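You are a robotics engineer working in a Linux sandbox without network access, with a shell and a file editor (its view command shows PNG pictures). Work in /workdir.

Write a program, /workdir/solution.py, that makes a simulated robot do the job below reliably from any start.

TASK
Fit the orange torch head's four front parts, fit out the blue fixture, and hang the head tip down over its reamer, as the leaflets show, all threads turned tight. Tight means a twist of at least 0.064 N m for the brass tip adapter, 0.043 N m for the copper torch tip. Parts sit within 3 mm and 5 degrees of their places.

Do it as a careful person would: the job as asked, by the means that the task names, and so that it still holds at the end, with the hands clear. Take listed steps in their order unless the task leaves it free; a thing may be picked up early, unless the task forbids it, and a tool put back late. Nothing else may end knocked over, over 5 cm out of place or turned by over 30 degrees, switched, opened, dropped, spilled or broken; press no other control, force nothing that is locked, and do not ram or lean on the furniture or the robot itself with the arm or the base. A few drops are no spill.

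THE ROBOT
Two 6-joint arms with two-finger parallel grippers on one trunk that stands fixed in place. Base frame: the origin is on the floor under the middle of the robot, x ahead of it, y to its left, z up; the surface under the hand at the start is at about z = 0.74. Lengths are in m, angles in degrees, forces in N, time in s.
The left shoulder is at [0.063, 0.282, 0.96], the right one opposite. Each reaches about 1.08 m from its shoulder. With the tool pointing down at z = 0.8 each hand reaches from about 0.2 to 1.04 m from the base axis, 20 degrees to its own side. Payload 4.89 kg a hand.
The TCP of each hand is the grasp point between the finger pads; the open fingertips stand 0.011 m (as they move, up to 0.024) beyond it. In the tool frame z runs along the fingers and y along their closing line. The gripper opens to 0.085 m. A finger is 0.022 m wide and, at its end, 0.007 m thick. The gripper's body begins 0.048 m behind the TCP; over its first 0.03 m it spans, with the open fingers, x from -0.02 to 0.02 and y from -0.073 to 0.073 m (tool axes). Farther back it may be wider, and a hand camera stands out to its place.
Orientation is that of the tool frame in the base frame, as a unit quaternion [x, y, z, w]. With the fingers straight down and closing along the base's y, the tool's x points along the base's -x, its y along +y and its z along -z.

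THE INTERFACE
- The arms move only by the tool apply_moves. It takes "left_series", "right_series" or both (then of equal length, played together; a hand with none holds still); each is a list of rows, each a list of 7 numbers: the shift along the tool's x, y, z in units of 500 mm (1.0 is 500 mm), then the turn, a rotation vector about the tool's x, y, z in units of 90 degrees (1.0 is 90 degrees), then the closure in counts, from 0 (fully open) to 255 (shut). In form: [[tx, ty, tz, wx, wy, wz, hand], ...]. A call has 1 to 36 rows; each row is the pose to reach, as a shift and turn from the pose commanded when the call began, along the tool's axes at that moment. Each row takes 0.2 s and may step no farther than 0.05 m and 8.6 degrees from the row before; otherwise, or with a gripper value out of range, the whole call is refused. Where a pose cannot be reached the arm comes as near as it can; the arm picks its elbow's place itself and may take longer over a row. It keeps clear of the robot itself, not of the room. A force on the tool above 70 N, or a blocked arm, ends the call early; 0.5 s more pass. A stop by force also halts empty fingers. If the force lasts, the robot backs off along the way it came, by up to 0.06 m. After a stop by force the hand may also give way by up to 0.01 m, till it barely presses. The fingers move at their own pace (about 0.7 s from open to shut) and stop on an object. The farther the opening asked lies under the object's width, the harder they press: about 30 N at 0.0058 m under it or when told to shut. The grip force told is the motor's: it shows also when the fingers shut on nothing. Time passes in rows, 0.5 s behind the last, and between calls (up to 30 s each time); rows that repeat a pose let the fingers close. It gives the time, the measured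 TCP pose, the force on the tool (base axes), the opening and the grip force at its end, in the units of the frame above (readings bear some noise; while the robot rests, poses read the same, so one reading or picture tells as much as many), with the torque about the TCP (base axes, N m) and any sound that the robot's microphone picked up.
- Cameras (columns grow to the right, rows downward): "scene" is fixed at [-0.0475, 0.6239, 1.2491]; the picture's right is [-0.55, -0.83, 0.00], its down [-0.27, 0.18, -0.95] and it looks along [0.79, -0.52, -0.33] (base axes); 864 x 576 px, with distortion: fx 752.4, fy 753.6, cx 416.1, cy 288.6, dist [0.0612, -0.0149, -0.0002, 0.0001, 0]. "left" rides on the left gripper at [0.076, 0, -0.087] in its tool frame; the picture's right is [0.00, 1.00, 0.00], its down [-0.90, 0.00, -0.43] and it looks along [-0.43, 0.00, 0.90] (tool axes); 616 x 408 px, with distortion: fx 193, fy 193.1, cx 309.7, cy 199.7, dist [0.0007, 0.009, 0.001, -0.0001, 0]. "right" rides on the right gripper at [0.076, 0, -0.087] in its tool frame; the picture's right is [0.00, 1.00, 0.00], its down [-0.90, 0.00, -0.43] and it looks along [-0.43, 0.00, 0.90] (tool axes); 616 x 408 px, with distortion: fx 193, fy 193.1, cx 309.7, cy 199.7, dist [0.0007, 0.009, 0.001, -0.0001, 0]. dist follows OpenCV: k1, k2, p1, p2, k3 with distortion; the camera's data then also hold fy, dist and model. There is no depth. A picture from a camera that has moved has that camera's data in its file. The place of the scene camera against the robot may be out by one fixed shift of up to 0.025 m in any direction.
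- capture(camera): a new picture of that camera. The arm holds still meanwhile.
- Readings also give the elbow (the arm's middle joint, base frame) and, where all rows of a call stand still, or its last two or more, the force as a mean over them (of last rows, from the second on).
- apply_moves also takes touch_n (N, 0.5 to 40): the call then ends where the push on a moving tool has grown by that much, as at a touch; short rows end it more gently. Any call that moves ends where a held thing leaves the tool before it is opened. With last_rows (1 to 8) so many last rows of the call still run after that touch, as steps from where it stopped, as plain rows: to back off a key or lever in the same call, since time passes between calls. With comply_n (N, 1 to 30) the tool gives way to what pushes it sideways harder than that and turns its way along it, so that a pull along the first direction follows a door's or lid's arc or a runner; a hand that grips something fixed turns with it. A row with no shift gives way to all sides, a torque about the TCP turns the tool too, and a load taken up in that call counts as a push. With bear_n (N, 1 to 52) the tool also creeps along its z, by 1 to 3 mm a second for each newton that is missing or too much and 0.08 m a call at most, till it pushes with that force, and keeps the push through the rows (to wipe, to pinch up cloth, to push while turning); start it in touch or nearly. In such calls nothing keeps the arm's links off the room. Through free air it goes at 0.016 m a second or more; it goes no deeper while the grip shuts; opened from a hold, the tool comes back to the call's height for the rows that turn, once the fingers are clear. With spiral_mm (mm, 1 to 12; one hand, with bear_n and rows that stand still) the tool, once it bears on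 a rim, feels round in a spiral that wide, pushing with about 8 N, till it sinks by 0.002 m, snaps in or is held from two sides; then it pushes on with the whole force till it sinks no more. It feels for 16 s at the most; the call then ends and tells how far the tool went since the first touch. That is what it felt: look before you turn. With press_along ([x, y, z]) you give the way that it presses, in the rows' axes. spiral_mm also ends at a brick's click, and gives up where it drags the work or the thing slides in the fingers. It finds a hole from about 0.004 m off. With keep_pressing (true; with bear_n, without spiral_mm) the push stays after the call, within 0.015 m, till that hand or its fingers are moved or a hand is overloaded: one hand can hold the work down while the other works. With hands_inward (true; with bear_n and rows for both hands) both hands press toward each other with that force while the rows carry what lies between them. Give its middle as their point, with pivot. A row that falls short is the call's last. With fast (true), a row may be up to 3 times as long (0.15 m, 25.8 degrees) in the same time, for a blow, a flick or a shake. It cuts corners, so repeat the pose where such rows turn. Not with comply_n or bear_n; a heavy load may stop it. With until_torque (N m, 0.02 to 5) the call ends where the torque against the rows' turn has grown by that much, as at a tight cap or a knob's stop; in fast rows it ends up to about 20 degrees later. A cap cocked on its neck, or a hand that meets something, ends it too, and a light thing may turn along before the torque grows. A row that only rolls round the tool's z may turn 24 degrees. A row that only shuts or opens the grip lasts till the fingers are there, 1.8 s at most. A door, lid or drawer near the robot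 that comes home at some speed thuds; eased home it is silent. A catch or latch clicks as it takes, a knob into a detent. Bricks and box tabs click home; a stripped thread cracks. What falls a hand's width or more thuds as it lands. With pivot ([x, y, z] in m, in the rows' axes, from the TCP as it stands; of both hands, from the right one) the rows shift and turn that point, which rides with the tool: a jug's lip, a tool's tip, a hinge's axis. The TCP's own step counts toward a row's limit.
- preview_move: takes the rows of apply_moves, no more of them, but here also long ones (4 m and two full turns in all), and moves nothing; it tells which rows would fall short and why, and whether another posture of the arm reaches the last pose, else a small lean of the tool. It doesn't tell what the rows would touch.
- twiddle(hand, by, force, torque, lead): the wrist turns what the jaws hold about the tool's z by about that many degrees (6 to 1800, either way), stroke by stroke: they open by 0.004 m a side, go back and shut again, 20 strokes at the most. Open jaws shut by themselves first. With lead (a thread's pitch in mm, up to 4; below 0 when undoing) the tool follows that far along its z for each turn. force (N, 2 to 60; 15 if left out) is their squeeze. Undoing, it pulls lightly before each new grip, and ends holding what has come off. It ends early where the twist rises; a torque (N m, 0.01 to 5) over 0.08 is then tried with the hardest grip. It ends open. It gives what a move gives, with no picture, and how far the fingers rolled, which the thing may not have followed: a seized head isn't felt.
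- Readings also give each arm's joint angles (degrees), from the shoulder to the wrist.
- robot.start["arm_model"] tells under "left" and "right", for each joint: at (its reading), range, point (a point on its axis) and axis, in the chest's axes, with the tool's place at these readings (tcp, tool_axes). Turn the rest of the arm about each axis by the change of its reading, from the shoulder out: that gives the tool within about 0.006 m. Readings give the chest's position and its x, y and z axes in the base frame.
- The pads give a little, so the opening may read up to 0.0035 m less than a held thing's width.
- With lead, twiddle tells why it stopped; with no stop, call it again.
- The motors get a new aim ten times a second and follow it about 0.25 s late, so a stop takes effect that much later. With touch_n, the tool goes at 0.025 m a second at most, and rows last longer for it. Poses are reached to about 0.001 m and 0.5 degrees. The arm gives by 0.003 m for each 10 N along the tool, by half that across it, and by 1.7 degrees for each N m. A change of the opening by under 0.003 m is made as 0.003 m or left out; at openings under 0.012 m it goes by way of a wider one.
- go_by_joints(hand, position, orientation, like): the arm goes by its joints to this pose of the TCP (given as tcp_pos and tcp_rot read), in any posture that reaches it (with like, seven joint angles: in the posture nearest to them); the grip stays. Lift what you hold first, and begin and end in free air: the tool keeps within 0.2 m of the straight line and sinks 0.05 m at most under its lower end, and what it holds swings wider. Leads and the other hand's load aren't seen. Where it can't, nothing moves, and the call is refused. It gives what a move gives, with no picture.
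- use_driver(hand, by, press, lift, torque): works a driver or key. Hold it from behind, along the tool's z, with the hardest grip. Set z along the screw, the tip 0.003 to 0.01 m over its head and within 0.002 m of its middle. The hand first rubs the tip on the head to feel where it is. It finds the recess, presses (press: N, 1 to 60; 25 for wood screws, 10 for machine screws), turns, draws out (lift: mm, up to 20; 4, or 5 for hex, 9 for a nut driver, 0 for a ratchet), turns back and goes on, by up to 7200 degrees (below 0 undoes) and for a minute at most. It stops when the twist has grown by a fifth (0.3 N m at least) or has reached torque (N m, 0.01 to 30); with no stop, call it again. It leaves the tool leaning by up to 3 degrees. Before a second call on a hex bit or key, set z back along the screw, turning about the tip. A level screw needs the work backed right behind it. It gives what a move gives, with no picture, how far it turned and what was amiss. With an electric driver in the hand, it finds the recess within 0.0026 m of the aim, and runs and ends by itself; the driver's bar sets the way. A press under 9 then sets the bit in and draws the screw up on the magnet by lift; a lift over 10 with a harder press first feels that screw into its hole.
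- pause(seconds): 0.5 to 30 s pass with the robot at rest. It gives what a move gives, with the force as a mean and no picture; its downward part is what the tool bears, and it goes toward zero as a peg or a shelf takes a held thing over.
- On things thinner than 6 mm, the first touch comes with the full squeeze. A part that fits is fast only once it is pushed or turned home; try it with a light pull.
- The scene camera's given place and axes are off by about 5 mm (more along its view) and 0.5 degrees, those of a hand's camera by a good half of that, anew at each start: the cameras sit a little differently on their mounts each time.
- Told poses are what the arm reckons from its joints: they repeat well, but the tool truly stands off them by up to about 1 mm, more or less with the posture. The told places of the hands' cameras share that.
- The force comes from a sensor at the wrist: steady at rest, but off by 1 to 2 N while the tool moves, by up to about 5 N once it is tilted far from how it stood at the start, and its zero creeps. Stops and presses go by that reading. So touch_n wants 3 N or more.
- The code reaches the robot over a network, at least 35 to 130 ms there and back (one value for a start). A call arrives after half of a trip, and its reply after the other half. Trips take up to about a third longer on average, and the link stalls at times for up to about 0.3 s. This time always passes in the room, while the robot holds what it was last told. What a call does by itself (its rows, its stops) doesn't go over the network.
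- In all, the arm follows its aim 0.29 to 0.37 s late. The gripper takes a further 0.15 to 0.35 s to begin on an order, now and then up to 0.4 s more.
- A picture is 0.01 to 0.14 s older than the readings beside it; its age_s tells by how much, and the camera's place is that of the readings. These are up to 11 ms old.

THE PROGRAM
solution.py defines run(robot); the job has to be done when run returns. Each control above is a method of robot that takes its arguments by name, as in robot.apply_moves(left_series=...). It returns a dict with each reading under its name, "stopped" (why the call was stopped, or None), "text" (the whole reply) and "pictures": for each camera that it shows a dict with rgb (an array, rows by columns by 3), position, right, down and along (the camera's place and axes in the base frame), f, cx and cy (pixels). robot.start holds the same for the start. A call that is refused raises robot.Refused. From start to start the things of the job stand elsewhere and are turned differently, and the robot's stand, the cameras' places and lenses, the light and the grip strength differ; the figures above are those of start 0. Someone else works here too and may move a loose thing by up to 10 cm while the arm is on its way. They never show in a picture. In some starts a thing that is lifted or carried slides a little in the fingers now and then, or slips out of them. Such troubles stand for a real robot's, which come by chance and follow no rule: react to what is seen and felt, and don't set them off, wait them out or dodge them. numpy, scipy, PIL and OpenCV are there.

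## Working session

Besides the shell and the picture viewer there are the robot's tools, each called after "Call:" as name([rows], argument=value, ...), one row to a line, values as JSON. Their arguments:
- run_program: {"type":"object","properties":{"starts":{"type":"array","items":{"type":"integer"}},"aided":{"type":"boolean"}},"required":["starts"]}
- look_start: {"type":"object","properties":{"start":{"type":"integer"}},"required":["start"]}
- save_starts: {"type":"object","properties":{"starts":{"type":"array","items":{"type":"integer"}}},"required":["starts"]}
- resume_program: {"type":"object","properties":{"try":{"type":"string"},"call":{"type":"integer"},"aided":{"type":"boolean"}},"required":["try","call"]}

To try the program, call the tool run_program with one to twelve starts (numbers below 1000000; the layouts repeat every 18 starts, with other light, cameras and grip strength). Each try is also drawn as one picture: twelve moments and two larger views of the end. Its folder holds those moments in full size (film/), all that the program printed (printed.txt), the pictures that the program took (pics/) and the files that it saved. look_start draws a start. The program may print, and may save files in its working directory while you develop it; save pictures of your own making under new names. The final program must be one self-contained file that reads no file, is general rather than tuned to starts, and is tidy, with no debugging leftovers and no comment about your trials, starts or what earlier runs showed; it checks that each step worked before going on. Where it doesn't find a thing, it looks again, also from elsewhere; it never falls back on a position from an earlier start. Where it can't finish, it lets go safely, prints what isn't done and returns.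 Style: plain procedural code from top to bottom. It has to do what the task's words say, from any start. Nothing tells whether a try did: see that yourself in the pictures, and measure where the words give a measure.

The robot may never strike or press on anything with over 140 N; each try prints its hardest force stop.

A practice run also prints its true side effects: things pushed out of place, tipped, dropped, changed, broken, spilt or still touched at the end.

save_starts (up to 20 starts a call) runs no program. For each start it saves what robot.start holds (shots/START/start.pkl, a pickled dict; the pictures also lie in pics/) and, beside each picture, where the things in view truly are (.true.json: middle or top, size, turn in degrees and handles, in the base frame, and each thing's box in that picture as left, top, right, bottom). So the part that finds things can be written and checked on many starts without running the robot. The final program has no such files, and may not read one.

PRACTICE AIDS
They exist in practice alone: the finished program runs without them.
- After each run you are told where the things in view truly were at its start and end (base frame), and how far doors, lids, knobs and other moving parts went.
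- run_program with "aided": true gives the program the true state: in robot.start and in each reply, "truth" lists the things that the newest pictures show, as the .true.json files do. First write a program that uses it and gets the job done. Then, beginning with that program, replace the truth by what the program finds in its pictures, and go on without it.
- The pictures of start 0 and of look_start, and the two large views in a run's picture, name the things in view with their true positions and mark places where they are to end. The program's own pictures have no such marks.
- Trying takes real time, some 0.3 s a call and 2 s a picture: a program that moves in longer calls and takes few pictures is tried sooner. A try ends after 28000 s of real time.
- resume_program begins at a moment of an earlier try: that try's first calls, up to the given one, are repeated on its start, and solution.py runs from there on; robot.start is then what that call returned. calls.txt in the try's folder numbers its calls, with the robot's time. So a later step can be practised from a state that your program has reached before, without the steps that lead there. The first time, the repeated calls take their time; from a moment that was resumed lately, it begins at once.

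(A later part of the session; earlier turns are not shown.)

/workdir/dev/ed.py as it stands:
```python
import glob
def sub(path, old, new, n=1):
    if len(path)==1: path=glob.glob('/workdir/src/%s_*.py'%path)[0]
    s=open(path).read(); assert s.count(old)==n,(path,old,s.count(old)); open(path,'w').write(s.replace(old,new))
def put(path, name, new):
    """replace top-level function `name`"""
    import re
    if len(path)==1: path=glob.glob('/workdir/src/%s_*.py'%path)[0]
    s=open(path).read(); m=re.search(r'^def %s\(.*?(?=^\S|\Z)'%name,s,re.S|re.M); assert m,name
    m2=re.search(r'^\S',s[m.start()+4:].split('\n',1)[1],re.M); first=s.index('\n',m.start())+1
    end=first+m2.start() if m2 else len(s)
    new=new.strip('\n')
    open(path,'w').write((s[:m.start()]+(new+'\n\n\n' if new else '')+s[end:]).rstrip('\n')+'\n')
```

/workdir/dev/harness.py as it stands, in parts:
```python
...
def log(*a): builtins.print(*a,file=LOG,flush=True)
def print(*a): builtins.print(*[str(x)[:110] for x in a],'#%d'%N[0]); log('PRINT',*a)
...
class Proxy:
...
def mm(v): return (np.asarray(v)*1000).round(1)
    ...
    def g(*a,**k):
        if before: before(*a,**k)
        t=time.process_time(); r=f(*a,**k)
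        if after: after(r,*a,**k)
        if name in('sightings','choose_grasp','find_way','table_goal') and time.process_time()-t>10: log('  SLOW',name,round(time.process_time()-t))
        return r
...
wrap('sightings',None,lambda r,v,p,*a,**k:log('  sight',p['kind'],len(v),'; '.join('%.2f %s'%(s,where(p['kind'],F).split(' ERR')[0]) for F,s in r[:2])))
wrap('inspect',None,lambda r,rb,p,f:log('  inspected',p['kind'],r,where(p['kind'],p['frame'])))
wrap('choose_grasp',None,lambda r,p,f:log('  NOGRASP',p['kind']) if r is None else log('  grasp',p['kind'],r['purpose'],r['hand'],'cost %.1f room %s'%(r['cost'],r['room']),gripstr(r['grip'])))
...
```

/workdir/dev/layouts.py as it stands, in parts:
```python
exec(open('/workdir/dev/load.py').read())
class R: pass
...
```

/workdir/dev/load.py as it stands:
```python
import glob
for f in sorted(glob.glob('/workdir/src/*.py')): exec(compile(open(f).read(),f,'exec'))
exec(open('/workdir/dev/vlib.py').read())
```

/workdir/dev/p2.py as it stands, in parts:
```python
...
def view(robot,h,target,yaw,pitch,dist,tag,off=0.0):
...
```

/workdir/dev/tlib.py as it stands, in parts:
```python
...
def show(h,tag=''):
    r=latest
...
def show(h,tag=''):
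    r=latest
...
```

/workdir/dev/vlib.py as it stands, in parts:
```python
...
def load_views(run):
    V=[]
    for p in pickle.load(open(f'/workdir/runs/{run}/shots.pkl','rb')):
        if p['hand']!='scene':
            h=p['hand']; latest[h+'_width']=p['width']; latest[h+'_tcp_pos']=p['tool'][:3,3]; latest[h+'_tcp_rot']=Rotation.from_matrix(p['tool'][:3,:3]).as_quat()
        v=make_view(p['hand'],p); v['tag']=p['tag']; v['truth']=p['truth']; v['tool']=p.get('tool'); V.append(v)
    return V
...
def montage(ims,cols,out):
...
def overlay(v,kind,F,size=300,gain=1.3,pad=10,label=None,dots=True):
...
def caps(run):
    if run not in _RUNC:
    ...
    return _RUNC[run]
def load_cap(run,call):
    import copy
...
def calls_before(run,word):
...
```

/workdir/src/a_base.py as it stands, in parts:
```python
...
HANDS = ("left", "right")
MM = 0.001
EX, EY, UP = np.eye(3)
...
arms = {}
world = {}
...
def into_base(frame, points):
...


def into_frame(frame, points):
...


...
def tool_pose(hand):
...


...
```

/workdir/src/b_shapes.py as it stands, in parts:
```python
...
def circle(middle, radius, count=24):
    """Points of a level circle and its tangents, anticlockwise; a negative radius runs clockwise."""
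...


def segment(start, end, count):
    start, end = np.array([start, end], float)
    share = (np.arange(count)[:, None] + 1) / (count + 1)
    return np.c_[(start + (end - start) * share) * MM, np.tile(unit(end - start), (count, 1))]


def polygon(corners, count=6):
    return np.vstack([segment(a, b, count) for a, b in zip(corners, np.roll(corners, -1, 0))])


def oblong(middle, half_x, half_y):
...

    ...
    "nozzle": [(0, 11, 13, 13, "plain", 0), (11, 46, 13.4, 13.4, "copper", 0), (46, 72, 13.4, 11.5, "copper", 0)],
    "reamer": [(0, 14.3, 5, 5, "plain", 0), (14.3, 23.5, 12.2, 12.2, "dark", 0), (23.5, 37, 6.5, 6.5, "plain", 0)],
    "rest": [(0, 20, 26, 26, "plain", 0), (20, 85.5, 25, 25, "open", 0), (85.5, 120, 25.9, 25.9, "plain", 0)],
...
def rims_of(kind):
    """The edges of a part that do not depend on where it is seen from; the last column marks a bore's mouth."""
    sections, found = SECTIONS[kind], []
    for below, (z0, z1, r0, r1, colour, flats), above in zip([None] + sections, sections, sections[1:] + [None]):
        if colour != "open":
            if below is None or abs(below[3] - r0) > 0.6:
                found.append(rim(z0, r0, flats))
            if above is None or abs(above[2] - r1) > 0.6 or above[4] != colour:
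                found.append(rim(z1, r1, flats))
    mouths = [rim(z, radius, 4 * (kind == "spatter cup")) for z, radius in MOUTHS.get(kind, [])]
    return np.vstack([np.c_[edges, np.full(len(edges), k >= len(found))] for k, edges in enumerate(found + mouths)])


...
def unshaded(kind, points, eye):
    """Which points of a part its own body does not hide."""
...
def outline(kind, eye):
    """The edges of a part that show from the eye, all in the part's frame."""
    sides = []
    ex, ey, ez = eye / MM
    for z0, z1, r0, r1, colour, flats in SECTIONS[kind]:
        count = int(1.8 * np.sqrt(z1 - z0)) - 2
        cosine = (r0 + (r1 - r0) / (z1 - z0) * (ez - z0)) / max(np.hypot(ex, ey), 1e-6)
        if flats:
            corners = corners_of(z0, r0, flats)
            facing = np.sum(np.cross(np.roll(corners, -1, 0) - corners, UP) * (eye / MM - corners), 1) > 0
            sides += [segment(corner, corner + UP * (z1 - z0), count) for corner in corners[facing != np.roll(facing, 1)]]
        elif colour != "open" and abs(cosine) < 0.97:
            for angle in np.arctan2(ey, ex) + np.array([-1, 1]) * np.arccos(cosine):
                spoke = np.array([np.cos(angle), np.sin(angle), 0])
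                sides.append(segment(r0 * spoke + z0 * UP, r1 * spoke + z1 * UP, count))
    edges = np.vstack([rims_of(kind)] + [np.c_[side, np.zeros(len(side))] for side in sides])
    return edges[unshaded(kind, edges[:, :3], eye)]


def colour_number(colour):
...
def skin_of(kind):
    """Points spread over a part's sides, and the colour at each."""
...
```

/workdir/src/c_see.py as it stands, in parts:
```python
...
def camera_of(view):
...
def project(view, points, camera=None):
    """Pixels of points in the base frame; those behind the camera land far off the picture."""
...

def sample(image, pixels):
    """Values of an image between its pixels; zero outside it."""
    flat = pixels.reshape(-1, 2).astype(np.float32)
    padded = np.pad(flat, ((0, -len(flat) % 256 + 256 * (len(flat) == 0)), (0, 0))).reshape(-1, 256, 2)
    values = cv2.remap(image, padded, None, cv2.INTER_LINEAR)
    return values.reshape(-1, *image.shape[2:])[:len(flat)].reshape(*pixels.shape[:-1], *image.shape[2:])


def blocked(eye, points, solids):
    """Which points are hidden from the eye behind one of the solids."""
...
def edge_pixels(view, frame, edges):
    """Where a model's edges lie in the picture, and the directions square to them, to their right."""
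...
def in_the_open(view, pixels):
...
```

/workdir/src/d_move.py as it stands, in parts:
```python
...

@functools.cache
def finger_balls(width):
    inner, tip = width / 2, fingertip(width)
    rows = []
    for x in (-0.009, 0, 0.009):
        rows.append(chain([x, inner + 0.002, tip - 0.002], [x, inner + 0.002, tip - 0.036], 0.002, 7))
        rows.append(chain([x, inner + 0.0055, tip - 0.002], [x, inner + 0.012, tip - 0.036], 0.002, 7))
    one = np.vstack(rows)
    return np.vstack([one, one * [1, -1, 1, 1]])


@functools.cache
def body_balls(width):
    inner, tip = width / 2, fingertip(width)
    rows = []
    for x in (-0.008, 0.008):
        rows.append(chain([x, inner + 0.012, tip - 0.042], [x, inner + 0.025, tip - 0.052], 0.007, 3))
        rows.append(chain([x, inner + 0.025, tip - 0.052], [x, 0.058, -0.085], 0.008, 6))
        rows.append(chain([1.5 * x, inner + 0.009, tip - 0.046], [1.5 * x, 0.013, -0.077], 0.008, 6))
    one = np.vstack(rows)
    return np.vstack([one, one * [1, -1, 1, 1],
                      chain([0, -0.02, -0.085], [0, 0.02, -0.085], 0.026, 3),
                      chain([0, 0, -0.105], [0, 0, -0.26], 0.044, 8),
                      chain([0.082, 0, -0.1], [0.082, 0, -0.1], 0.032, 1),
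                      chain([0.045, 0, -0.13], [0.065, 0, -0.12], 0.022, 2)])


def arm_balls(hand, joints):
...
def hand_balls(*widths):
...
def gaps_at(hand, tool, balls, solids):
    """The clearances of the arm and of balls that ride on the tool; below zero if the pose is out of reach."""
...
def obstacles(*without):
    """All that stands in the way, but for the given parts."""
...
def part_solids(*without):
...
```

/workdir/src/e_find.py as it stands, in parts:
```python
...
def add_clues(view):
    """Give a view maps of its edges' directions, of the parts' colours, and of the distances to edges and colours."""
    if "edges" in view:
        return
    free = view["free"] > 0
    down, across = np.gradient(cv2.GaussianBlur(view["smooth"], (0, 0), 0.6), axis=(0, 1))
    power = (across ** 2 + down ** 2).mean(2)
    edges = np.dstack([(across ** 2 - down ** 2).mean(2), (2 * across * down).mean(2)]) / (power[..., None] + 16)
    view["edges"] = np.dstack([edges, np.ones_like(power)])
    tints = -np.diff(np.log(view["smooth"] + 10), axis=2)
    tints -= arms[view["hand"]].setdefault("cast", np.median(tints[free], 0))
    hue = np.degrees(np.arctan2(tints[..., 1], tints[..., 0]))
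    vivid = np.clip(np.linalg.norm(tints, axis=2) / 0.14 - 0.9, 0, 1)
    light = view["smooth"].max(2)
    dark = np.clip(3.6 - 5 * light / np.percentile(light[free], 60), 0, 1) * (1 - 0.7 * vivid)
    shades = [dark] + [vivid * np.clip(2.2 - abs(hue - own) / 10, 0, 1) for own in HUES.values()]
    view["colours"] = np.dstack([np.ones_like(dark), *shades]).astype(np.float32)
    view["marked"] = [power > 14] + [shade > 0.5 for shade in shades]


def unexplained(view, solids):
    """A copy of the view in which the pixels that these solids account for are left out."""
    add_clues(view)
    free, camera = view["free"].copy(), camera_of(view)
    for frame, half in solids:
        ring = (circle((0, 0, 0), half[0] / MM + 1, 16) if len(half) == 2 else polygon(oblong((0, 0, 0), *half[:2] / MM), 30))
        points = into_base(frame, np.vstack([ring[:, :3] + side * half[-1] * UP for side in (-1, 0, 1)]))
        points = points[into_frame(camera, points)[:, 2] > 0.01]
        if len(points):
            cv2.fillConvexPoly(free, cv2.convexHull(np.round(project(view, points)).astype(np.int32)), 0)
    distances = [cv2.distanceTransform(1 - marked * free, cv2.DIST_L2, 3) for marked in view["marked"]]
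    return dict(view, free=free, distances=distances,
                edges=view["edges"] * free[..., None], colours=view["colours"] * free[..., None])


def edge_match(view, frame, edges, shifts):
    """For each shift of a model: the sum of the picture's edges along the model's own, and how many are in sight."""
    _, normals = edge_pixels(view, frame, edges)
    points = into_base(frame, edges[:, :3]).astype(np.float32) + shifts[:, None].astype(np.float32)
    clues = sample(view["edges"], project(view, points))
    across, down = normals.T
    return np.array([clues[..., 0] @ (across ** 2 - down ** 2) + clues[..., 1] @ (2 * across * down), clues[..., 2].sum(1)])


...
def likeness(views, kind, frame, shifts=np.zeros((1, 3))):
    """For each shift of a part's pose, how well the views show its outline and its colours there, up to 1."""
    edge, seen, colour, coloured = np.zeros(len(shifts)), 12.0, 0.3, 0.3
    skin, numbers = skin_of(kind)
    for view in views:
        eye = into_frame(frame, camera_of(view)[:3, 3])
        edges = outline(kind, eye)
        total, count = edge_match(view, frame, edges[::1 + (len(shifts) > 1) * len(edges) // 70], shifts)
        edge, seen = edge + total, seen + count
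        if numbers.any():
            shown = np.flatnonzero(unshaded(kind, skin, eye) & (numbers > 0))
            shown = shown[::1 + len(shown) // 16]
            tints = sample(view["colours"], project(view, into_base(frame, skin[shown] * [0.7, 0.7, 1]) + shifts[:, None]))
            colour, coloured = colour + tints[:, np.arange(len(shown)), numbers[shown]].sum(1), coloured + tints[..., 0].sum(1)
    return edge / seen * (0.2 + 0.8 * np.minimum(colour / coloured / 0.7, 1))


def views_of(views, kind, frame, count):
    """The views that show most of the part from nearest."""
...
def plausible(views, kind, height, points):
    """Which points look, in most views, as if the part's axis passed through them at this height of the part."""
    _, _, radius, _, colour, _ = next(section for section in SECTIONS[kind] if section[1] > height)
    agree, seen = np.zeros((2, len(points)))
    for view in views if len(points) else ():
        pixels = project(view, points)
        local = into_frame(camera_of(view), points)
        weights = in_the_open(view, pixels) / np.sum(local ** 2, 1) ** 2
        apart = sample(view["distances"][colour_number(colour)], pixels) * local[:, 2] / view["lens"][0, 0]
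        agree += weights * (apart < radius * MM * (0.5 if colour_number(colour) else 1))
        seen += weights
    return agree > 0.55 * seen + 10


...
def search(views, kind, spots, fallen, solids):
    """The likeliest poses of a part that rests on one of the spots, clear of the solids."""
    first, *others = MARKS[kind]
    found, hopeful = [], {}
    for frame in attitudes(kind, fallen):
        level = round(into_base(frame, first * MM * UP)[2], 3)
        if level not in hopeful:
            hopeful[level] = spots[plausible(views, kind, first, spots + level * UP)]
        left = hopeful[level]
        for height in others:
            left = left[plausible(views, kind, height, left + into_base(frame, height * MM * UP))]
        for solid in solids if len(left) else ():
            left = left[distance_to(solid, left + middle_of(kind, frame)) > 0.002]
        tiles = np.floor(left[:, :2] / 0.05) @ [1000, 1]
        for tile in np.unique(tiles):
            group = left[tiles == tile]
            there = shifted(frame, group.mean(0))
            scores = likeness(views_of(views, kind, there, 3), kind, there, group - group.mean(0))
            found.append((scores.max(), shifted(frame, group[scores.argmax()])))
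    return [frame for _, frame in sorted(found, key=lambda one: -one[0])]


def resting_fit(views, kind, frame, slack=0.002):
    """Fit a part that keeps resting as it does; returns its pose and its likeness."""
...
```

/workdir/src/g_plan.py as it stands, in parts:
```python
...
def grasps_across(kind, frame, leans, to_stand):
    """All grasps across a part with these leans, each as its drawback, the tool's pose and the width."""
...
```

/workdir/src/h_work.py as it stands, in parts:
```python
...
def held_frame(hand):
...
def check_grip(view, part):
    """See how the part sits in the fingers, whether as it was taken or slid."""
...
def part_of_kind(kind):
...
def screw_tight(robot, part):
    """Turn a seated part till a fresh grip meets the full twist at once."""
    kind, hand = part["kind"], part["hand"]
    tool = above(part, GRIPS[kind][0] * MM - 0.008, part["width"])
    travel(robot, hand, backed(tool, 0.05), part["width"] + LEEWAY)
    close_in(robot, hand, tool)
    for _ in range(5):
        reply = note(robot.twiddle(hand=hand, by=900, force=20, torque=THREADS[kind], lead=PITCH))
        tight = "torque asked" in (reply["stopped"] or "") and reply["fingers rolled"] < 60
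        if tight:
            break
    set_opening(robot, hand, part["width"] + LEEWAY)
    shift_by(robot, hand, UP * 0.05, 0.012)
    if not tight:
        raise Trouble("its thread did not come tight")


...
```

```bash
cd /workdir && dmesg 2>/dev/null | grep -i -c "killed process"; cat > /tmp/a.py <<'EOF'
exec(open('/workdir/dev/layouts.py').read())
run='017_start2'; S,M,Fi=caps(run); cs=sorted(M)[-6:]
ims=[]
for c in cs[:3]+cs[-1:]:
    v=load_cap(run,c); ims.append(Image.open(v['file']))
p=part_of_kind('flask'); print(p['frame'], [ (mm(f[:3,3])) for f,h in world['leaflets']])
montage(ims,2,'/workdir/v/a.png')
for d,tool,w in grasps_across('flask',p['frame'],(-60,-90,90,60),False):
    print('%.1f'%d,[ (g.argmin(),round(g.min(),3)) for h in HANDS for g in [gaps_at(h,tool,hand_balls(w,w+.007),obstacles(p))]])
EOF
OMP_NUM_THREADS=1 python3 /tmp/a.py | sed 's/np.int64//g;s/np.float64//g' | head -20; grep -v "^   #" runs/017_start3/log.txt | awk '/MARK flask/,/MARK reserve/' | cut -c1-200 | awk '/peck/{printf "%s", substr($0,index($0,"[")); next}{print}'
```

```text
0
[[ 0.2954 -0.      0.9554  0.9108]
 [ 0.9554  0.     -0.2954 -0.0837]
 [ 0.      1.      0.      0.7587]
 [ 0.      0.      0.      1.    ]] [array([988.2, 220.4, 871. ]), array([1065.1,  224. ,  840. ]), array([1023.8, -348.5,  871. ]), array([1100.2, -339.6,  840. ])]
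(1232, 816)
2.4 [((0), (-1.0)), ((0), (-1.0))]
3.9 [((0), (-1.0)), ((0), (-1.0))]
3.9 [((0), (-1.0)), ((0), (-1.0))]
8.4 [((0), (-1.0)), ((0), (-1.0))]
8.4 [((0), (-1.0)), ((0), (-1.0))]
5.4 [((0), (-1.0)), ((0), (-1.0))]
6.9 [((0), (-1.0)), ((0), (-1.0))]
6.9 [((0), (-1.0)), ((0), (-1.0))]
11.4 [((0), (-1.0)), ((0), (-1.0))]
11.4 [((0), (-1.0)), ((0), (-1.0))]
5.4 [((0), (-1.0)), ((0), (-1.0))]
6.9 [((0), (-1.0)), ((0), (-1.0))]
6.9 [((0), (-1.0)), ((0), (-1.0))]
11.4 [((0), (-1.0)), ((0), (-1.0))]
11.4 [((0), (-1.0)), ((0), (-1.0))]
MARK flask 211 real 1872
  grasp flask seat right cost 0.3 room 0.02 [ 0.   0.  68.4] lean -0.0 side 0.0
  pregrasp flask like 0.65 moved [-0.1  0.5 -0.1] [ 606.1 -330.7  786.6] tilt 0.0 az -85 ERR [-0.9 -0.7  0.6] true tilt 0
  inhand flask [ 0.1  0.  68.4] lean -0.1 side 0.0 -> [ 0.5  0.8 68.6] lean -0.3 side -0.1 shares 0.62 0.62 [ 771.3 -149.1  855. ] tilt 0.4 az -159 ERR [-0.7 -0.1  3. ] true tilt 0
  fixture right 1 share 0.89 [724.5 134.5 740. ] yaw 0.04 
  seat flask [-0.6 -0.2 -0. ] share 0.36
[0.  0.3 3.3][0.2 0.1 3.3][-0.3 -0.6  3.2][0.1 0.2 3.3][-0.   0.6  3.4][-0.6  0.7  3.2][-0.1  0.7  3.3][0.9 1.3 3.9][1.5 0.8 4.1][-0.3  0.4  3.3][ 0.3 -0.3  3.5][-0.6  0.   3.4][-0.7  0.8  3.3][0.1 0.  3.3][-0.4  1.   3.3][-0.1  0.4  3.5][-0.4 -0.3  3.8][-0.2  1.   3.5][-0.5 -0.   3.5][-0.5 -0.2  3.9][-0.3  0.8  3.8][-1.2  0.8  3.3][-0.9  1.3  3.4][-1.5  0.6  3.3]PRINT flask: it would not go onto its seat
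  inhand flask [ 0.5  0.8 68.6] lean -0.3 side -0.1 -> [-0.2  0.7 68.7] lean -0.8 side 0.1 shares 0.60 0.60 [548.7  28.3 817.3] tilt 0.4 az -141 ERR [-1.3 -0.7  3.3] true tilt 0
[-222.6  178.7  -12.8]MARK flask 349 real 2125
  grasp flask seat right cost 0.9 room 0.02 [ 0.   0.  68.4] lean -0.0 side 0.0
  pregrasp flask like 0.50 moved [ 0.9  0.1 -0.1] [550.   28.4 786.5] tilt 0.1 az -50 ERR [ 0.  -0.6  0.5] true tilt 0
  inhand flask [ 0.2 -0.  68.4] lean 0.2 side 0.0 -> [ 0.6  0.7 68.5] lean 0.3 side 0.1 shares 0.61 0.57 [ 772.3 -149.6  854.2] tilt 0.2 az 94 ERR [ 0.3 -0.6  0.2] true tilt 0
  fixture right 1 share 0.91 [724.1 134.4 740. ] yaw 0.05 
  seat flask [-0.9 -0.3 -0. ] share 0.53
[-0.1  0.2  0.2]  seated flask share 0.65 [-1.4  0.2  0.1] [ 770.8 -150.2  802.6] tilt 0.3 az -107 ERR [-0.2 -0.2  0.6] true tilt 0
MARK spatter cup 364 real 2169
  grasp spatter cup stand right cost 3.5 room 0.02 [-8.9  0.  33. ] lean -20.0 side 0.0
  pregrasp spatter cup like 0.75 moved [-0.4 -1.1 -0.1] [920.8  -1.  756.9] tilt 0.0 az 152 ERR [-0.2 -1.  -0.1] true tilt 0
  inhand spatter cup [-9.   0.  33.8] lean -19.8 side 0.0 -> [-8.4  0.1 34.1] lean -19.7 side 0.0 shares 0.76 0.77 [548.7  27.6 786.6] tilt 0.4 az 18 ERR [ 0.7 -0.4 -0.4] true tilt 0
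MARK spatter cup 377 real 2204
  grasp spatter cup seat left cost 0.6 room 0.02 [ 0.   0.  34.6] lean 0.0 side -0.0
  pregrasp spatter cup like 0.75 moved [-1.5 -0.8 -0.2] [547.4  27.4 756.8] tilt 0.0 az 131 ERR [-0.6 -1.6 -0.2] true tilt 0
  inhand spatter cup [-0.5  0.  34.4] lean -0.4 side 0.0 -> [ 0.3  0.  34.9] lean -0.5 side -0.0 shares 0.76 0.88 [ 681.9 -152.2  813.1] tilt 0.3 az 139 ERR [-0.1 -0.2  0.1] true tilt 0
  fixture left 1 share 0.67 [722.2 135.2 740. ] yaw 0.44 
  seat spatter cup [-0.8  0.7  0. ] share 0.55
[-0.3  0.1  7.3][ 1.6 -0.8  7.3][1.2 0.3 7.3][-0.3  0.9  7. ][ 0.4 -0.4  7.2][-0.7 -0.4  7.3][-1.   0.2  7.3][0.7 0.7 7.3][ 0.5 -0.5  7.3][ 0.3 -0.6  7.6][ 1.1 -0.5  7.8][-1.1  0.6  7.4][-1.1 -0.4  8. ][0.8 1.  7.4][-1.4  0.7  7.6][-0.3  0.9  7. ][-1.4 -0.5  7.4][ 2.  -0.5  7.2][-0.2 -0.5  7.4][ 2.1 -0.5  7.8][-1.  -0.5  8.2][1.9 0.7 7.5][ 0.2 -0.5  7.9][0.8 0.5 7.5]PRINT spatter cup: it would not go onto its seat
  inhand spatter cup [ 0.3  0.  34.9] lean -0.5 side -0.0 -> [-2.4  0.1 32.8] lean 4.6 side -0.0 shares 0.25 0.46 [552.3  26.3 789.3] tilt 4.9 az -22 ERR [ 2.3 -0.7  5.3] true tilt 15
[-131.8  180.4   -7.6]MARK spatter cup 508 real 2440
  grasp spatter cup seat left cost 0.0 room 0.02 [-0.   0.  34.6] lean 0.0 side -0.0
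  pregrasp spatter cup like 0.74 moved [-1.1 -0.4 -0.2] [548.5  27.9 756.8] tilt 0.0 az -109 ERR [-0.5 -1.1 -0.2] true tilt 0
  inhand spatter cup [ 0.2  0.  34.9] lean 0.3 side 0.0 -> [-0.3  0.1 34.9] lean 0.2 side 0.0 shares 0.85 0.86 [ 682.5 -153.4  812.2] tilt 0.3 az 156 ERR [ 0.5 -0.4 -0.8] true tilt 0
  fixture left 1 share 0.71 [722.  135.2 740. ] yaw 0.44 
  seat spatter cup [-1.   0.7 -0. ] share 0.86
[-0.1 -0.4  9.7][ 1.   0.4 -0.1]  seated spatter cup share 0.86 [-0.5  0.8 -0.3] [ 681.7 -152.   772.7] tilt 0.2 az -112 ERR [-0.3 -0.  -0.3] true tilt 0
MARK reserve 526 real 2479
```

View /workdir/v/a.png

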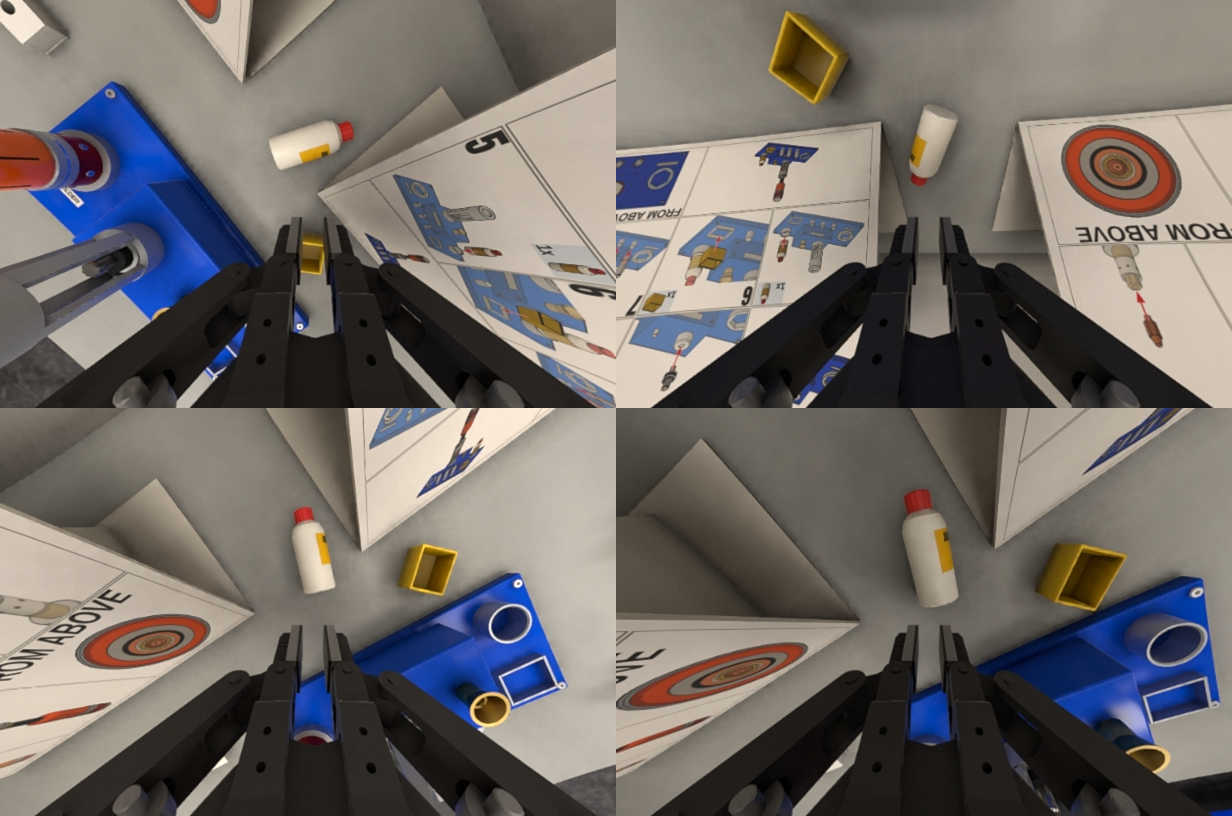

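```bash
cd /workdir && python3 - <<'EOF'
exec(open('dev/ed.py').read())
put('c','sample','''
def sample(image, pixels):
    """Values of an image between its pixels; zero outside it."""
    count = pixels.size // 2
    padded = np.zeros((count // 256 + 1, 256, 2), np.float32)
    padded.reshape(-1, 2)[:count] = pixels.reshape(-1, 2)
    values = cv2.remap(image, padded, None, cv2.INTER_LINEAR)
    return values.reshape(-1, *image.shape[2:])[:count].reshape(*pixels.shape[:-1], *image.shape[2:])
''')
sub('e','''    """Give a view maps of its edges' directions, of the parts' colours, and of the distances to edges and colours."""''','''    """Give a view maps of its edges' directions and of the parts' colours; the first of those colours marks the edges."""''')
sub('e','''    edges = np.dstack([(across ** 2 - down ** 2).mean(2), (2 * across * down).mean(2)]) / (power[..., None] + 16)
    view["edges"] = np.dstack([edges, np.ones_like(power)])
''','''    view["edges"] = np.dstack([(across ** 2 - down ** 2).mean(2), (2 * across * down).mean(2)]) / (power[..., None] + 16)
''')
sub('e','''    view["colours"] = np.dstack([np.ones_like(dark), *shades]).astype(np.float32)
    view["marked"] = [power > 14] + [shade > 0.5 for shade in shades]
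''','''    view["colours"] = np.uint8(255 * np.dstack([power > 14, *shades]))
''')
put('e','unexplained','''
@functools.cache
def cage(*half):
    """Points round a solid of these half sizes."""
    ring = circle((0, 0, 0), half[0] / MM + 1, 16) if len(half) == 2 else polygon(oblong((0, 0, 0), half[0] / MM, half[1] / MM), 30)
    return np.vstack([ring[:, :3] + side * half[-1] * UP for side in (-1, 0, 1)])


def unexplained(view, solids):
    """A copy of the view in which the pixels that these solids account for are left out."""
    add_clues(view)
    free, camera = view["free"].copy(), camera_of(view)
    for frame, half in solids:
        points = into_base(frame, cage(*half))
        points = points[into_frame(camera, points)[:, 2] > 0.01]
        if len(points):
            cv2.fillConvexPoly(free, cv2.convexHull(np.round(project(view, points, camera)).astype(np.int32)), 0)
    return dict(view, free=free, distances={})


def distances_to(view, colour):
    """A map of the distance, in quarter pixels, to the nearest pixel of a colour."""
    if colour not in view["distances"]:
        marked = (view["colours"][..., colour_number(colour)] > 127) * view["free"]
        view["distances"][colour] = cv2.convertScaleAbs(np.minimum(cv2.distanceTransform(1 - marked, cv2.DIST_L2, 3), 63), alpha=4)
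    return view["distances"][colour]
''')
put('e','edge_match','''
def edge_match(view, frame, edges, shifts):
    """For each shift of a model: the sum of the picture's edges along the model's own, and how many are in sight."""
    across, down = edge_pixels(view, frame, edges)[1].T
    pixels = project(view, np.float32(into_base(frame, edges[:, :3])) + np.float32(shifts[:, None]))
    clues, seen = sample(view["edges"], pixels), in_the_open(view, pixels)
    return np.array([(seen * clues[..., 0]) @ (across ** 2 - down ** 2) + (seen * clues[..., 1]) @ (2 * across * down), seen.sum(1)])
''')
sub('e','''            tints = sample(view["colours"], project(view, into_base(frame, skin[shown] * [0.7, 0.7, 1]) + shifts[:, None]))
            colour, coloured = colour + tints[:, np.arange(len(shown)), numbers[shown]].sum(1), coloured + tints[..., 0].sum(1)
''','''            pixels = project(view, into_base(frame, skin[shown] * [0.7, 0.7, 1]) + shifts[:, None])
            tints, free = sample(view["colours"], pixels)[:, np.arange(len(shown)), numbers[shown]], in_the_open(view, pixels)
            colour, coloured = colour + (tints / 255 * free).sum(1), coloured + free.sum(1)
''')
sub('e','''sample(view["distances"][colour_number(colour)], pixels) * local''','''sample(distances_to(view, colour), pixels) / 4 * local''')
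sub('e','''    found, hopeful = [], {}
''','''    found, hopeful, nearest = [], {}, {}
''')
sub('e','''            scores = likeness(views_of(views, kind, there, 3), kind, there, group - group.mean(0))''','''            if tile not in nearest:
                nearest[tile] = views_of(views, kind, there, 3)
            scores = likeness(nearest[tile], kind, there, group - group.mean(0))''')
put('b','segment','''
def segment(start, end, count):
    start, along = np.asarray(start, float), np.subtract(end, start)
    edges = np.empty((count, 6))
    edges[:, :3] = (start + along * (np.arange(count)[:, None] + 1) / (count + 1)) * MM
    edges[:, 3:] = along / math.hypot(*along)
    return edges
''')
sub('b','''    """The edges of a part that do not depend on where it is seen from; the last column marks a bore's mouth."""''','''    """The edges of a part that do not depend on where it is seen from."""''')
sub('b','''    return np.vstack([np.c_[edges, np.full(len(edges), k >= len(found))] for k, edges in enumerate(found + mouths)])''','''    return np.vstack(found + mouths)''')
sub('b','''np.vstack([rims_of(kind)] + [np.c_[side, np.zeros(len(side))] for side in sides])''','''np.vstack([rims_of(kind), *sides])''')
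EOF
grep -n "\[:, 6\]\|, 6\]" src/*.py | head -3; export OMP_NUM_THREADS=1; python3 /tmp/surv.py 017_start2 017_start0 015_start11 & python3 /tmp/surv.py 017_start3 017_start14 015_start8; wait
```

```text
src/a_base.py:117:    real = [0, 1, 3, 4, 5, 6]
017_start3 head 0.61 e1 | spatt 0.80 e0 | flask 0.70 e2 | rest 0.51 e1 | nozzl 0.70 e3 | reser 0.64 e1 | reser 0.56 e1 | reser 0.52 e1 | spray 0.81 e0 | reame 0.51 e1 | diffu 0.63 e1 | adapt 0.56 e2 | tip 0.42 e2 |  2+17s 257 MB
017_start14 head 0.65 e1 | spatt 0.85 e1 | flask 0.62 e1 | rest 0.69 e1 | nozzl 0.81 e0 | reser 0.65 e1 | reser 0.63 e1 | reser 0.59 e1 | spray 0.77 e1 | reame 0.29 e1 | diffu 0.72 e0 | adapt 0.77 e0 | tip 0.31 e2 |  2+36s 261 MB
015_start8 head 0.56 e1 | spatt 0.81 e1 | flask 0.68 e1 | rest 0.57 e1 | nozzl 0.75 e1 | reser 0.57 e1 | reser 0.55 e0 | reser 0.47 e1 | spray 0.73 e1 | reame 0.56 e0 | diffu 0.57 e0 | adapt 0.54 e1 | tip 0.50 e1 |  2+13s 261 MB
017_start2 head 0.63 e1 | spatt 0.86 e1 | flask 0.67 e1 | rest 0.58 e1 | nozzl 0.54 e1 | reser 0.63 e1 | reser 0.62 e1 | reser 0.61 e1 | spray 0.78 e0 | reame 0.28 e1 | diffu 0.68 e0 | adapt 0.79 e1 | tip 0.20 e1 |  2+44s 261 MB
017_start0 head 0.60 e2 | spatt 0.82 e3 | flask 0.63 e2 | rest 0.63 e3 | nozzl 0.59 e2 | reser 0.60 e3 | reser 0.56 e3 | reser 0.51 e3 | spray 0.75 e2 | reame 0.51 e2 | diffu 0.59 e2 | adapt 0.71 e2 | tip 0.42 e2 |  2+14s 265 MB
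015_start11 head 0.53 e1 | spatt 0.85 e1 | flask 0.67 e2 | rest 0.58 e1 | nozzl 0.50 e1 | reser 0.58 e1 | reser 0.56 e1 | reser 0.56 e1 | spray 0.77 e0 | reame 0.52 e1 | diffu 0.69 e1 | adapt 0.72 e1 | tip 0.48 e1 |  2+21s 274 MB
```

```bash
cd /workdir && cat > dev/brief.py <<'EOF'
import sys,re,glob
# brief.py run... : one short line per step
for run in sys.argv[1:]:
  for d in sorted(glob.glob(f'/workdir/runs/{run}')):
    try: L=open(d+'/log.txt').read().split('\n')
    except FileNotFoundError: continue
    out='== '+d.split('/')[-1]+':'; pecks=0
    def nums(s): return [float(x) for x in s.replace('[','').replace(']','').split()]
    def err(l):
        m=re.search(r'ERR (\[.*?\])',l); return nums(m[1]) if m else [0]
    for l in L:
        w=l.split()
        if not w: continue
        if w[0]=='peck': pecks+=1; z=nums(l[l.index('['):])[2]; continue
        if w[0][0]=='#':
            m=re.search(r'rolled: (-?\d+)',l)
            if m and m[1]!='300': out+=' tw'+m[1]+('' if 'torque asked' in l else '?')
            m=re.search(r'heard: ([a-z, ]*)',l)
            if m: out+=' '+m[1].strip()+('32' if "32}" in l else '')
            m=re.search(r'(out of reach|blocked|above 70|force on the tool)',l)
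            if m: out+=' !!'+m[1]+w[0]
            continue
        if pecks: out+=' p%d'%pecks*(pecks>1)+(' z%.0f'%z if kind not in('adapter','tip','nozzle') and abs(z)>2.4 else ''); pecks=0
        if w[0]=='MARK': kind=w[1]; out+=' | %s#%s'%(w[1][:5],w[-3])
        elif w[0]=='grasp':
            m=re.search(r'grasp (.*) (seat|stand|lay) (\w)\w* cost (\S+) .*lean (\S+)',l)
            if m[2]!='seat' or float(m[4])>4 and m[1]!='torch': out+=' %s%s %s c%.0f %.0f°'%(m[1]+' ' if not m[1].startswith(kind) else '',m[2],m[3],float(m[4]),float(m[5]))
        elif w[0]=='pregrasp':
            s=float(re.search(r'like (\S+)',l)[1])
            if s<.35 or max(map(abs,err(l)))>2.6: out+=' pre%.2f%s'%(s,err(l))
        elif w[0]=='inhand':
            a,b=re.findall(r'(\[.*?\]) lean (\S+)',l); dd=max(abs(x-y) for x,y in zip(nums(a[0]),nums(b[0]))); dl=float(b[1])-float(a[1])
            if dd>2 or 2<abs(dl)<90: out+=' slid%.0f/%.0f°'%(dd,dl)
            if max(map(abs,err(l)))>2.6: out+=' inERR%s'%err(l)
        elif w[0]=='seated':
            s=float(re.search(r'share (\S+)',l)[1])
            if s<.55: out+=' seated%.2f'%s
        elif w[0]=='inspected': out+=' insp '+w[1][:5]+('' if 'True' in l else ' NO')+(str(err(l)) if max(map(abs,err(l)))>3 else '')
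        elif w[0] in('PRINT','GONE','NOGRASP','REFUSED','SLOW','END','Traceback') or 'Error' in w[0]: out+=' <'+re.sub(r'stopped in row.*?: |; the comm.*|PRINT ','',l.strip())[:70]+'>'
    print(out)
EOF
python3 dev/brief.py '017*'
```

```text
== 017_start0: <SLOW sightings 56> insp tip | adapt#47 tw776 tw0 | diffu#72 p6 snap | tip#113 tw745 tw0 | nozzl#139 snap | reame#160 | rest#178 | spray#196 snap <spray cup: the held thing left the tool> | spray#214 | flask#220 | spatt#235 p2 | reser#254 | reser#268 | reser#285 | torch#302 inERR[-2.2, -0.3, -2.7] <All done.> <END real 2205>
== 017_start1: <SLOW sightings 58>
== 017_start12:
== 017_start13:
== 017_start14: <SLOW sightings 33> insp reame insp tip | adapt#59 stand l c7 45° inERR[-2.9, 0.7, 1.6] | adapt#72 tw765 tw1 | diffu#100 snap | tip#123 seat l c7 -0° tw765 tw1 | nozzl#146 snap | reame#168 stand l c10 -75° slid4/6° inERR[0.5, 4.0, 4.3] | reame#181 | rest#197 | spray#215 snap | flask#237 | spatt#254 slid6/-0° p2 | reser#273 | reser#289 | reser#310 | torch#328 <All done.> <END real 2301>
== 017_start15:
== 017_start2: <SLOW sightings 41> insp reame insp tip | adapt#53 tw781 tw0 | diffu#76 snap | tip#97 lay l c11 0° pre0.21[1.2, -0.0, -0.2] slid1/-90° | tip#112 stand l c8 45° pre0.16[-0.9, -1.5, -0.1] slid4/-8° inERR[3.0, -1.2, -0.0] | tip#124 tw827? tw1 | nozzl#152 snap | reame#179 lay l c19 90° | reame#191 stand r c8 -45° | reame#207 | rest#223 | spray#241 <spray cup: the held thing left the tool> | spray#249 insp spray stand r c4 -60° | spray#276 snap | flask#299 stand r c2 20° thud <flask: the held thing left the tool> | flask#307 insp flask <NOGRASP flask> <flask: no hand can take hold of it> | flask#320 insp flask <NOGRASP flask> <flask: no hand can take hold of it> | flask#334 insp flask <NOGRASP flask> <flask: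 no hand can take hold of it> | flask#348 insp flask <NOGRASP flask> <flask: no hand can take hold of it> | flask#362 insp flask <NOGRASP flask> <flask: no hand can take hold of it> | flask#376 insp flask <NOGRASP flask> <flask: no hand can take hold of it> | flask#390 insp flask <NOGRASP flask> <flask: no hand can take hold of it> | flask#404 insp flask <NOGRASP flask> <flask: no hand can take hold of it> | flask#418 insp flask <NOGRASP flask> <flask: no hand can take hold of it> <Stopped: the flask could not be fitted> <Not done: flask, spatter cup, reserve, reserve, reserve, torch> <END real 2658>
== 017_start3: insp tip | adapt#47 tw775 tw0 | diffu#74 snap | tip#94 tw789 tw1 seated0.52 | nozzl#117 slid4/-0° snap | reame#138 | rest#151 | spray#169 <spray cup: the fingers did not close on it> | spray#177 insp spray snap | flask#211 inERR[-0.7, -0.1, 3.0] p24 z3 <flask: it would not go onto its seat> inERR[-1.3, -0.7, 3.3] z-13 | flask#349 | spatt#364 stand r c4 -20° | spatt#377 p24 z8 <spatter cup: it would not go onto its seat> slid3/5° inERR[2.3, -0.7, 5.3] z-8 | spatt#508 p2 | reser#526 pre0.32[-0.3, -0.2, 0.2] | reser#544 | reser#559 | torch#577 <All done.> <END real 2716>
== 017_start4:
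== 017_start5:
== 017_start6: <SLOW sightings 20> <SLOW sightings 43>
== 017_start8:
```

```bash
cd /workdir && grep "rolled: 827" runs/017_start2/log.txt | cut -c1-400; grep -A14 "grasp reamer stand" runs/017_start14/log.txt | cut -c1-200; cat > dev/show.py <<'EOF'
exec(open('/workdir/dev/load.py').read())
# show.py run:word:index ...
ims=[]
for a in sys.argv[1:]:
    run,w,i=a.split(':'); w=w.replace('_',' '); c=calls_before(run,w)[int(i)]; v=load_cap(run,c); k=w.split(' ',1)[1]
    if 'inhand' in w: p=arms[v['hand']]['load']; ims.append(overlay(v,k,held_frame(v['hand']),300,label='before')); check_grip(v,p); F=held_frame(v['hand'])
    else:
        p=min((p for p in world['steps'] if p['kind']==k and p['frame'] is not None),key=lambda p:math.dist(p['frame'][:3,3],tool_pose(v['hand'])[:3,3])); F=resting_fit([unexplained(v,part_solids(p))],k,p['frame'],.0025)[0]
    ims.append(overlay(v,k,F,300,label=a))
montage(ims,4,'/workdir/v/a.png')
EOF
OMP_NUM_THREADS=1 python3 dev/show.py 017_start2:pregrasp_tip:0 017_start2:pregrasp_tip:1 017_start2:inhand_tip:1 017_start14:pregrasp_reamer:0 017_start14:inhand_reamer:0 017_start3:pregrasp_reserve:0 017_start3:inhand_flask:0 017_start14:inhand_adapter:0
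```

```text
   #148 t682 twiddle{'by': 900, 'force': 20, 'torque': 0.075, 'lead': 1.0} l n0 [0.7251, 0.0352, 1.0037] F[-0.7, 0.7, -0.1] w15.5 g0 fingers rolled: 827.0 | strokes: 7
  grasp reamer stand left cost 9.6 room 0.02 [-18.1  -0.   22.1] lean -75.0 side -0.0
   #169 t699  l n14 [0.7346, 0.2785, 0.8085] F[1.1, 0.5, 0.8] w44.4 g0 
   #170 capture left
  pregrasp reamer like 0.50 moved [-0.2 -0.4 -0.1] [772.9 278.2 753.1] tilt 110.0 az 179 ERR [-0.1  0.2  0.1] true tilt 110
   #171 t701  l n3 [0.7451, 0.2781, 0.7911] F[0.8, 0.4, 0.5] w44.4 g0 
   #172 t702 {'touch_n': 8} l n1 [0.7459, 0.2788, 0.7912] F[0.5, 0.4, 0.4] w44.4 g0 
   #173 t704 {'touch_n': 6} l n8 [0.7632, 0.2785, 0.7676] F[0.3, 0.4, 0.9] w44.4 g0 
   #174 t706  l n1 [0.7631, 0.2786, 0.7677] F[0.5, 0.2, 1.5] w24.4 g29 
   #175 t708  l n6 [0.7627, 0.2784, 0.8029] F[1.0, 0.3, 0.1] w24.4 g28 
   #176 t715  l n28 [0.5869, 0.092, 0.7934] F[-3.8, 4.7, 0.4] w24.4 g29 
   #177 capture left
  inhand reamer [-17.5  -0.   22.4] lean -75.0 side 0.0 -> [-14.    0.1  19.3] lean -69.3 side -0.0 shares 0.47 0.69 [584.5  79.  793.3] tilt 5.7 az 81 ERR [0.5 4.  4.3] true tilt 1
   #178 t719 {'touch_n': 5} l n10 [0.5873, 0.0872, 0.7648] F[-3.6, 4.3, 3.6] w24.4 g29 
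   #179 t721 {'touch_n': 3} l n15 [0.587, 0.0871, 0.7649] F[-3.2, 4.4, 2.7] w24.4 g29 stopped in row 3 (left hand): TOUCH
   #180 t722  l n1 [0.587, 0.0871, 0.7649] F[-3.4, 4.6, 1.8] w36.4 g0 
(1200, 900)
```

View /workdir/v/a.png

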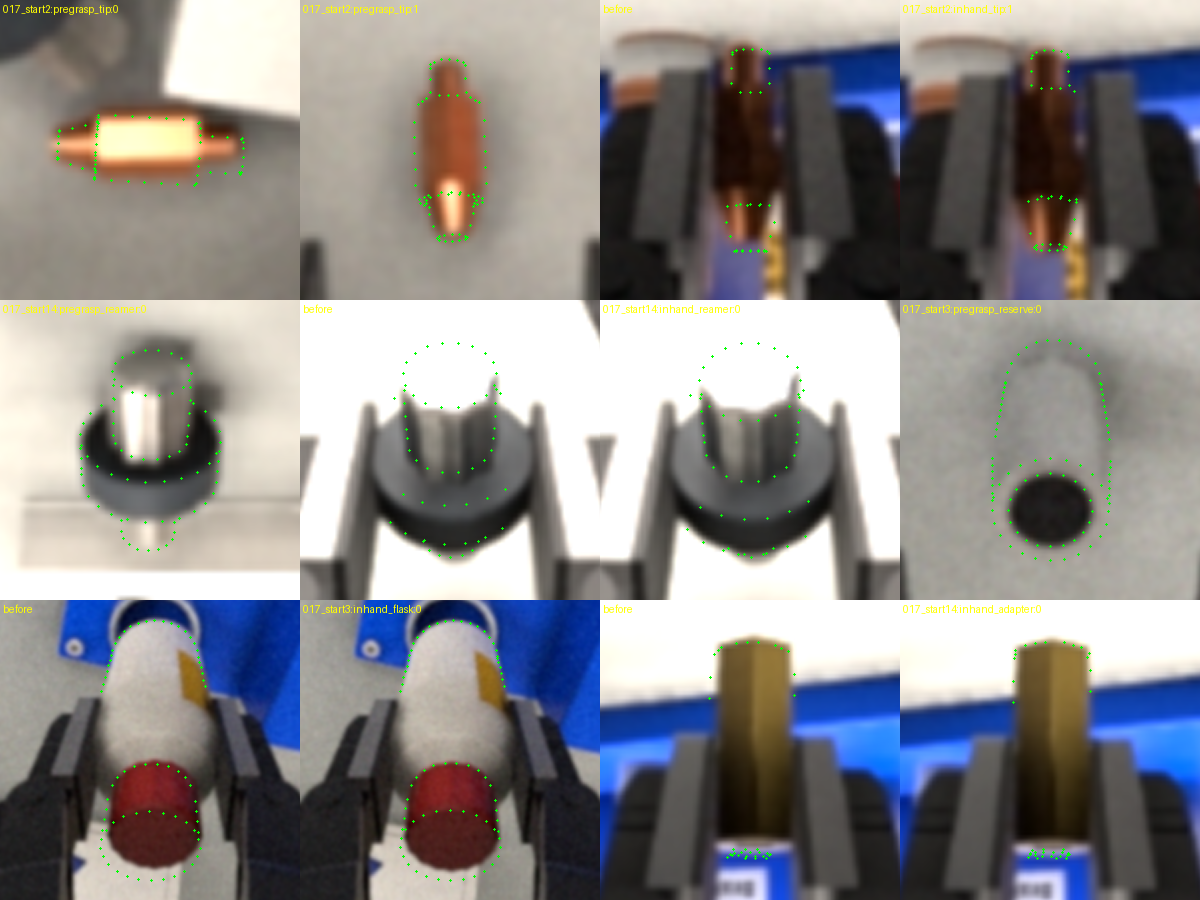

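```bash
cd /workdir && python3 - <<'EOF'
exec(open('dev/ed.py').read())
sub('b','[(0, 14.3, 5, 5, "plain", 0), (14.3, 23.5, 12.2, 12.2, "dark", 0), (23.5, 37, 6.5, 6.5, "plain", 0)]','[(0, 14, 5, 5, "plain", 0), (14, 21.7, 12.4, 12.4, "dark", 0), (21.7, 37.4, 6.6, 6.6, "plain", 0)]')
EOF
cat > /tmp/a.py <<'EOF'
exec(open('/workdir/dev/load.py').read())
for run in ('015_start0','015_start11','017_start2','017_start3','017_start14'):
  for k in ('tip','adapter','nozzle','flask','torch'):
    o=''
    for c in calls_before(run,'pregrasp '+k):
        v=load_cap(run,c); p=[p for p in world['steps'] if p['kind']==k][0]; u=unexplained(v,part_solids(p)); F,s=resting_fit([u],k,p['frame'],.0025)
        skin,num=skin_of(k); eye=into_frame(F,camera_of(v)[:3,3]); sh=unshaded(k,skin,eye)&(num>1); px=project(v,into_base(F,skin[sh]*[.7,.7,1])); px=px[in_the_open(v,px)]
        t=-np.diff(np.log(sample(v['smooth'],px)+10),axis=1)-arms[v['hand']]['cast']
        o+=' %.2f hue%s sat%s'%(s,np.percentile(np.degrees(np.arctan2(t[:,1],t[:,0])),[10,50,90]).round(),np.percentile(np.linalg.norm(t,axis=1),[10,50]).round(2))
    print(run,k,o)
EOF
OMP_NUM_THREADS=1 python3 /tmp/a.py
```

```text
015_start0 tip  0.54 hue[32. 34. 38.] sat[0.37 0.45]
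015_start0 adapter  0.58 hue[69. 71. 72.] sat[0.37 0.44]
015_start0 nozzle  0.59 hue[29. 33. 37.] sat[0.37 0.45]
015_start0 flask 
015_start0 torch 
015_start11 tip  0.59 hue[29. 32. 37.] sat[0.38 0.45]
015_start11 adapter  0.64 hue[69. 70. 71.] sat[0.34 0.41]
015_start11 nozzle  0.67 hue[35. 37. 42.] sat[0.39 0.59] 0.67 hue[29. 32. 35.] sat[0.36 0.45]
015_start11 flask  0.72 hue[3. 4. 5.] sat[0.82 1.03]
015_start11 torch  0.64 hue[24. 33. 48.] sat[0.53 0.74]
017_start2 tip  0.21 hue[34. 39. 53.] sat[0.21 0.41] 0.16 hue[32. 36. 40.] sat[0.35 0.5 ] 0.51 hue[31. 34. 38.] sat[0.36 0.46]
017_start2 adapter  0.62 hue[67. 71. 73.] sat[0.37 0.43]
017_start2 nozzle  0.65 hue[30. 34. 37.] sat[0.38 0.45]
017_start2 flask  0.56 hue[-2.  3.  6.] sat[0.95 1.06]
017_start2 torch 
017_start3 tip  0.53 hue[34. 36. 40.] sat[0.41 0.46]
017_start3 adapter  0.60 hue[70. 72. 75.] sat[0.37 0.44]
017_start3 nozzle  0.65 hue[31. 34. 37.] sat[0.37 0.46]
017_start3 flask  0.65 hue[1. 3. 4.] sat[0.78 1.02] 0.50 hue[-2.  1.  4.] sat[0.69 0.78]
017_start3 torch  0.64 hue[26. 35. 53.] sat[0.52 0.78]
017_start14 tip  0.53 hue[35. 37. 40.] sat[0.37 0.48]
017_start14 adapter  0.53 hue[74. 75. 76.] sat[0.53 0.59] 0.69 hue[71. 73. 85.] sat[0.34 0.44]
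017_start14 nozzle  0.68 hue[33. 36. 39.] sat[0.37 0.45]
017_start14 flask  0.73 hue[3. 4. 5.] sat[0.81 1.09]
017_start14 torch  0.68 hue[24. 34. 64.] sat[0.49 0.72]
```

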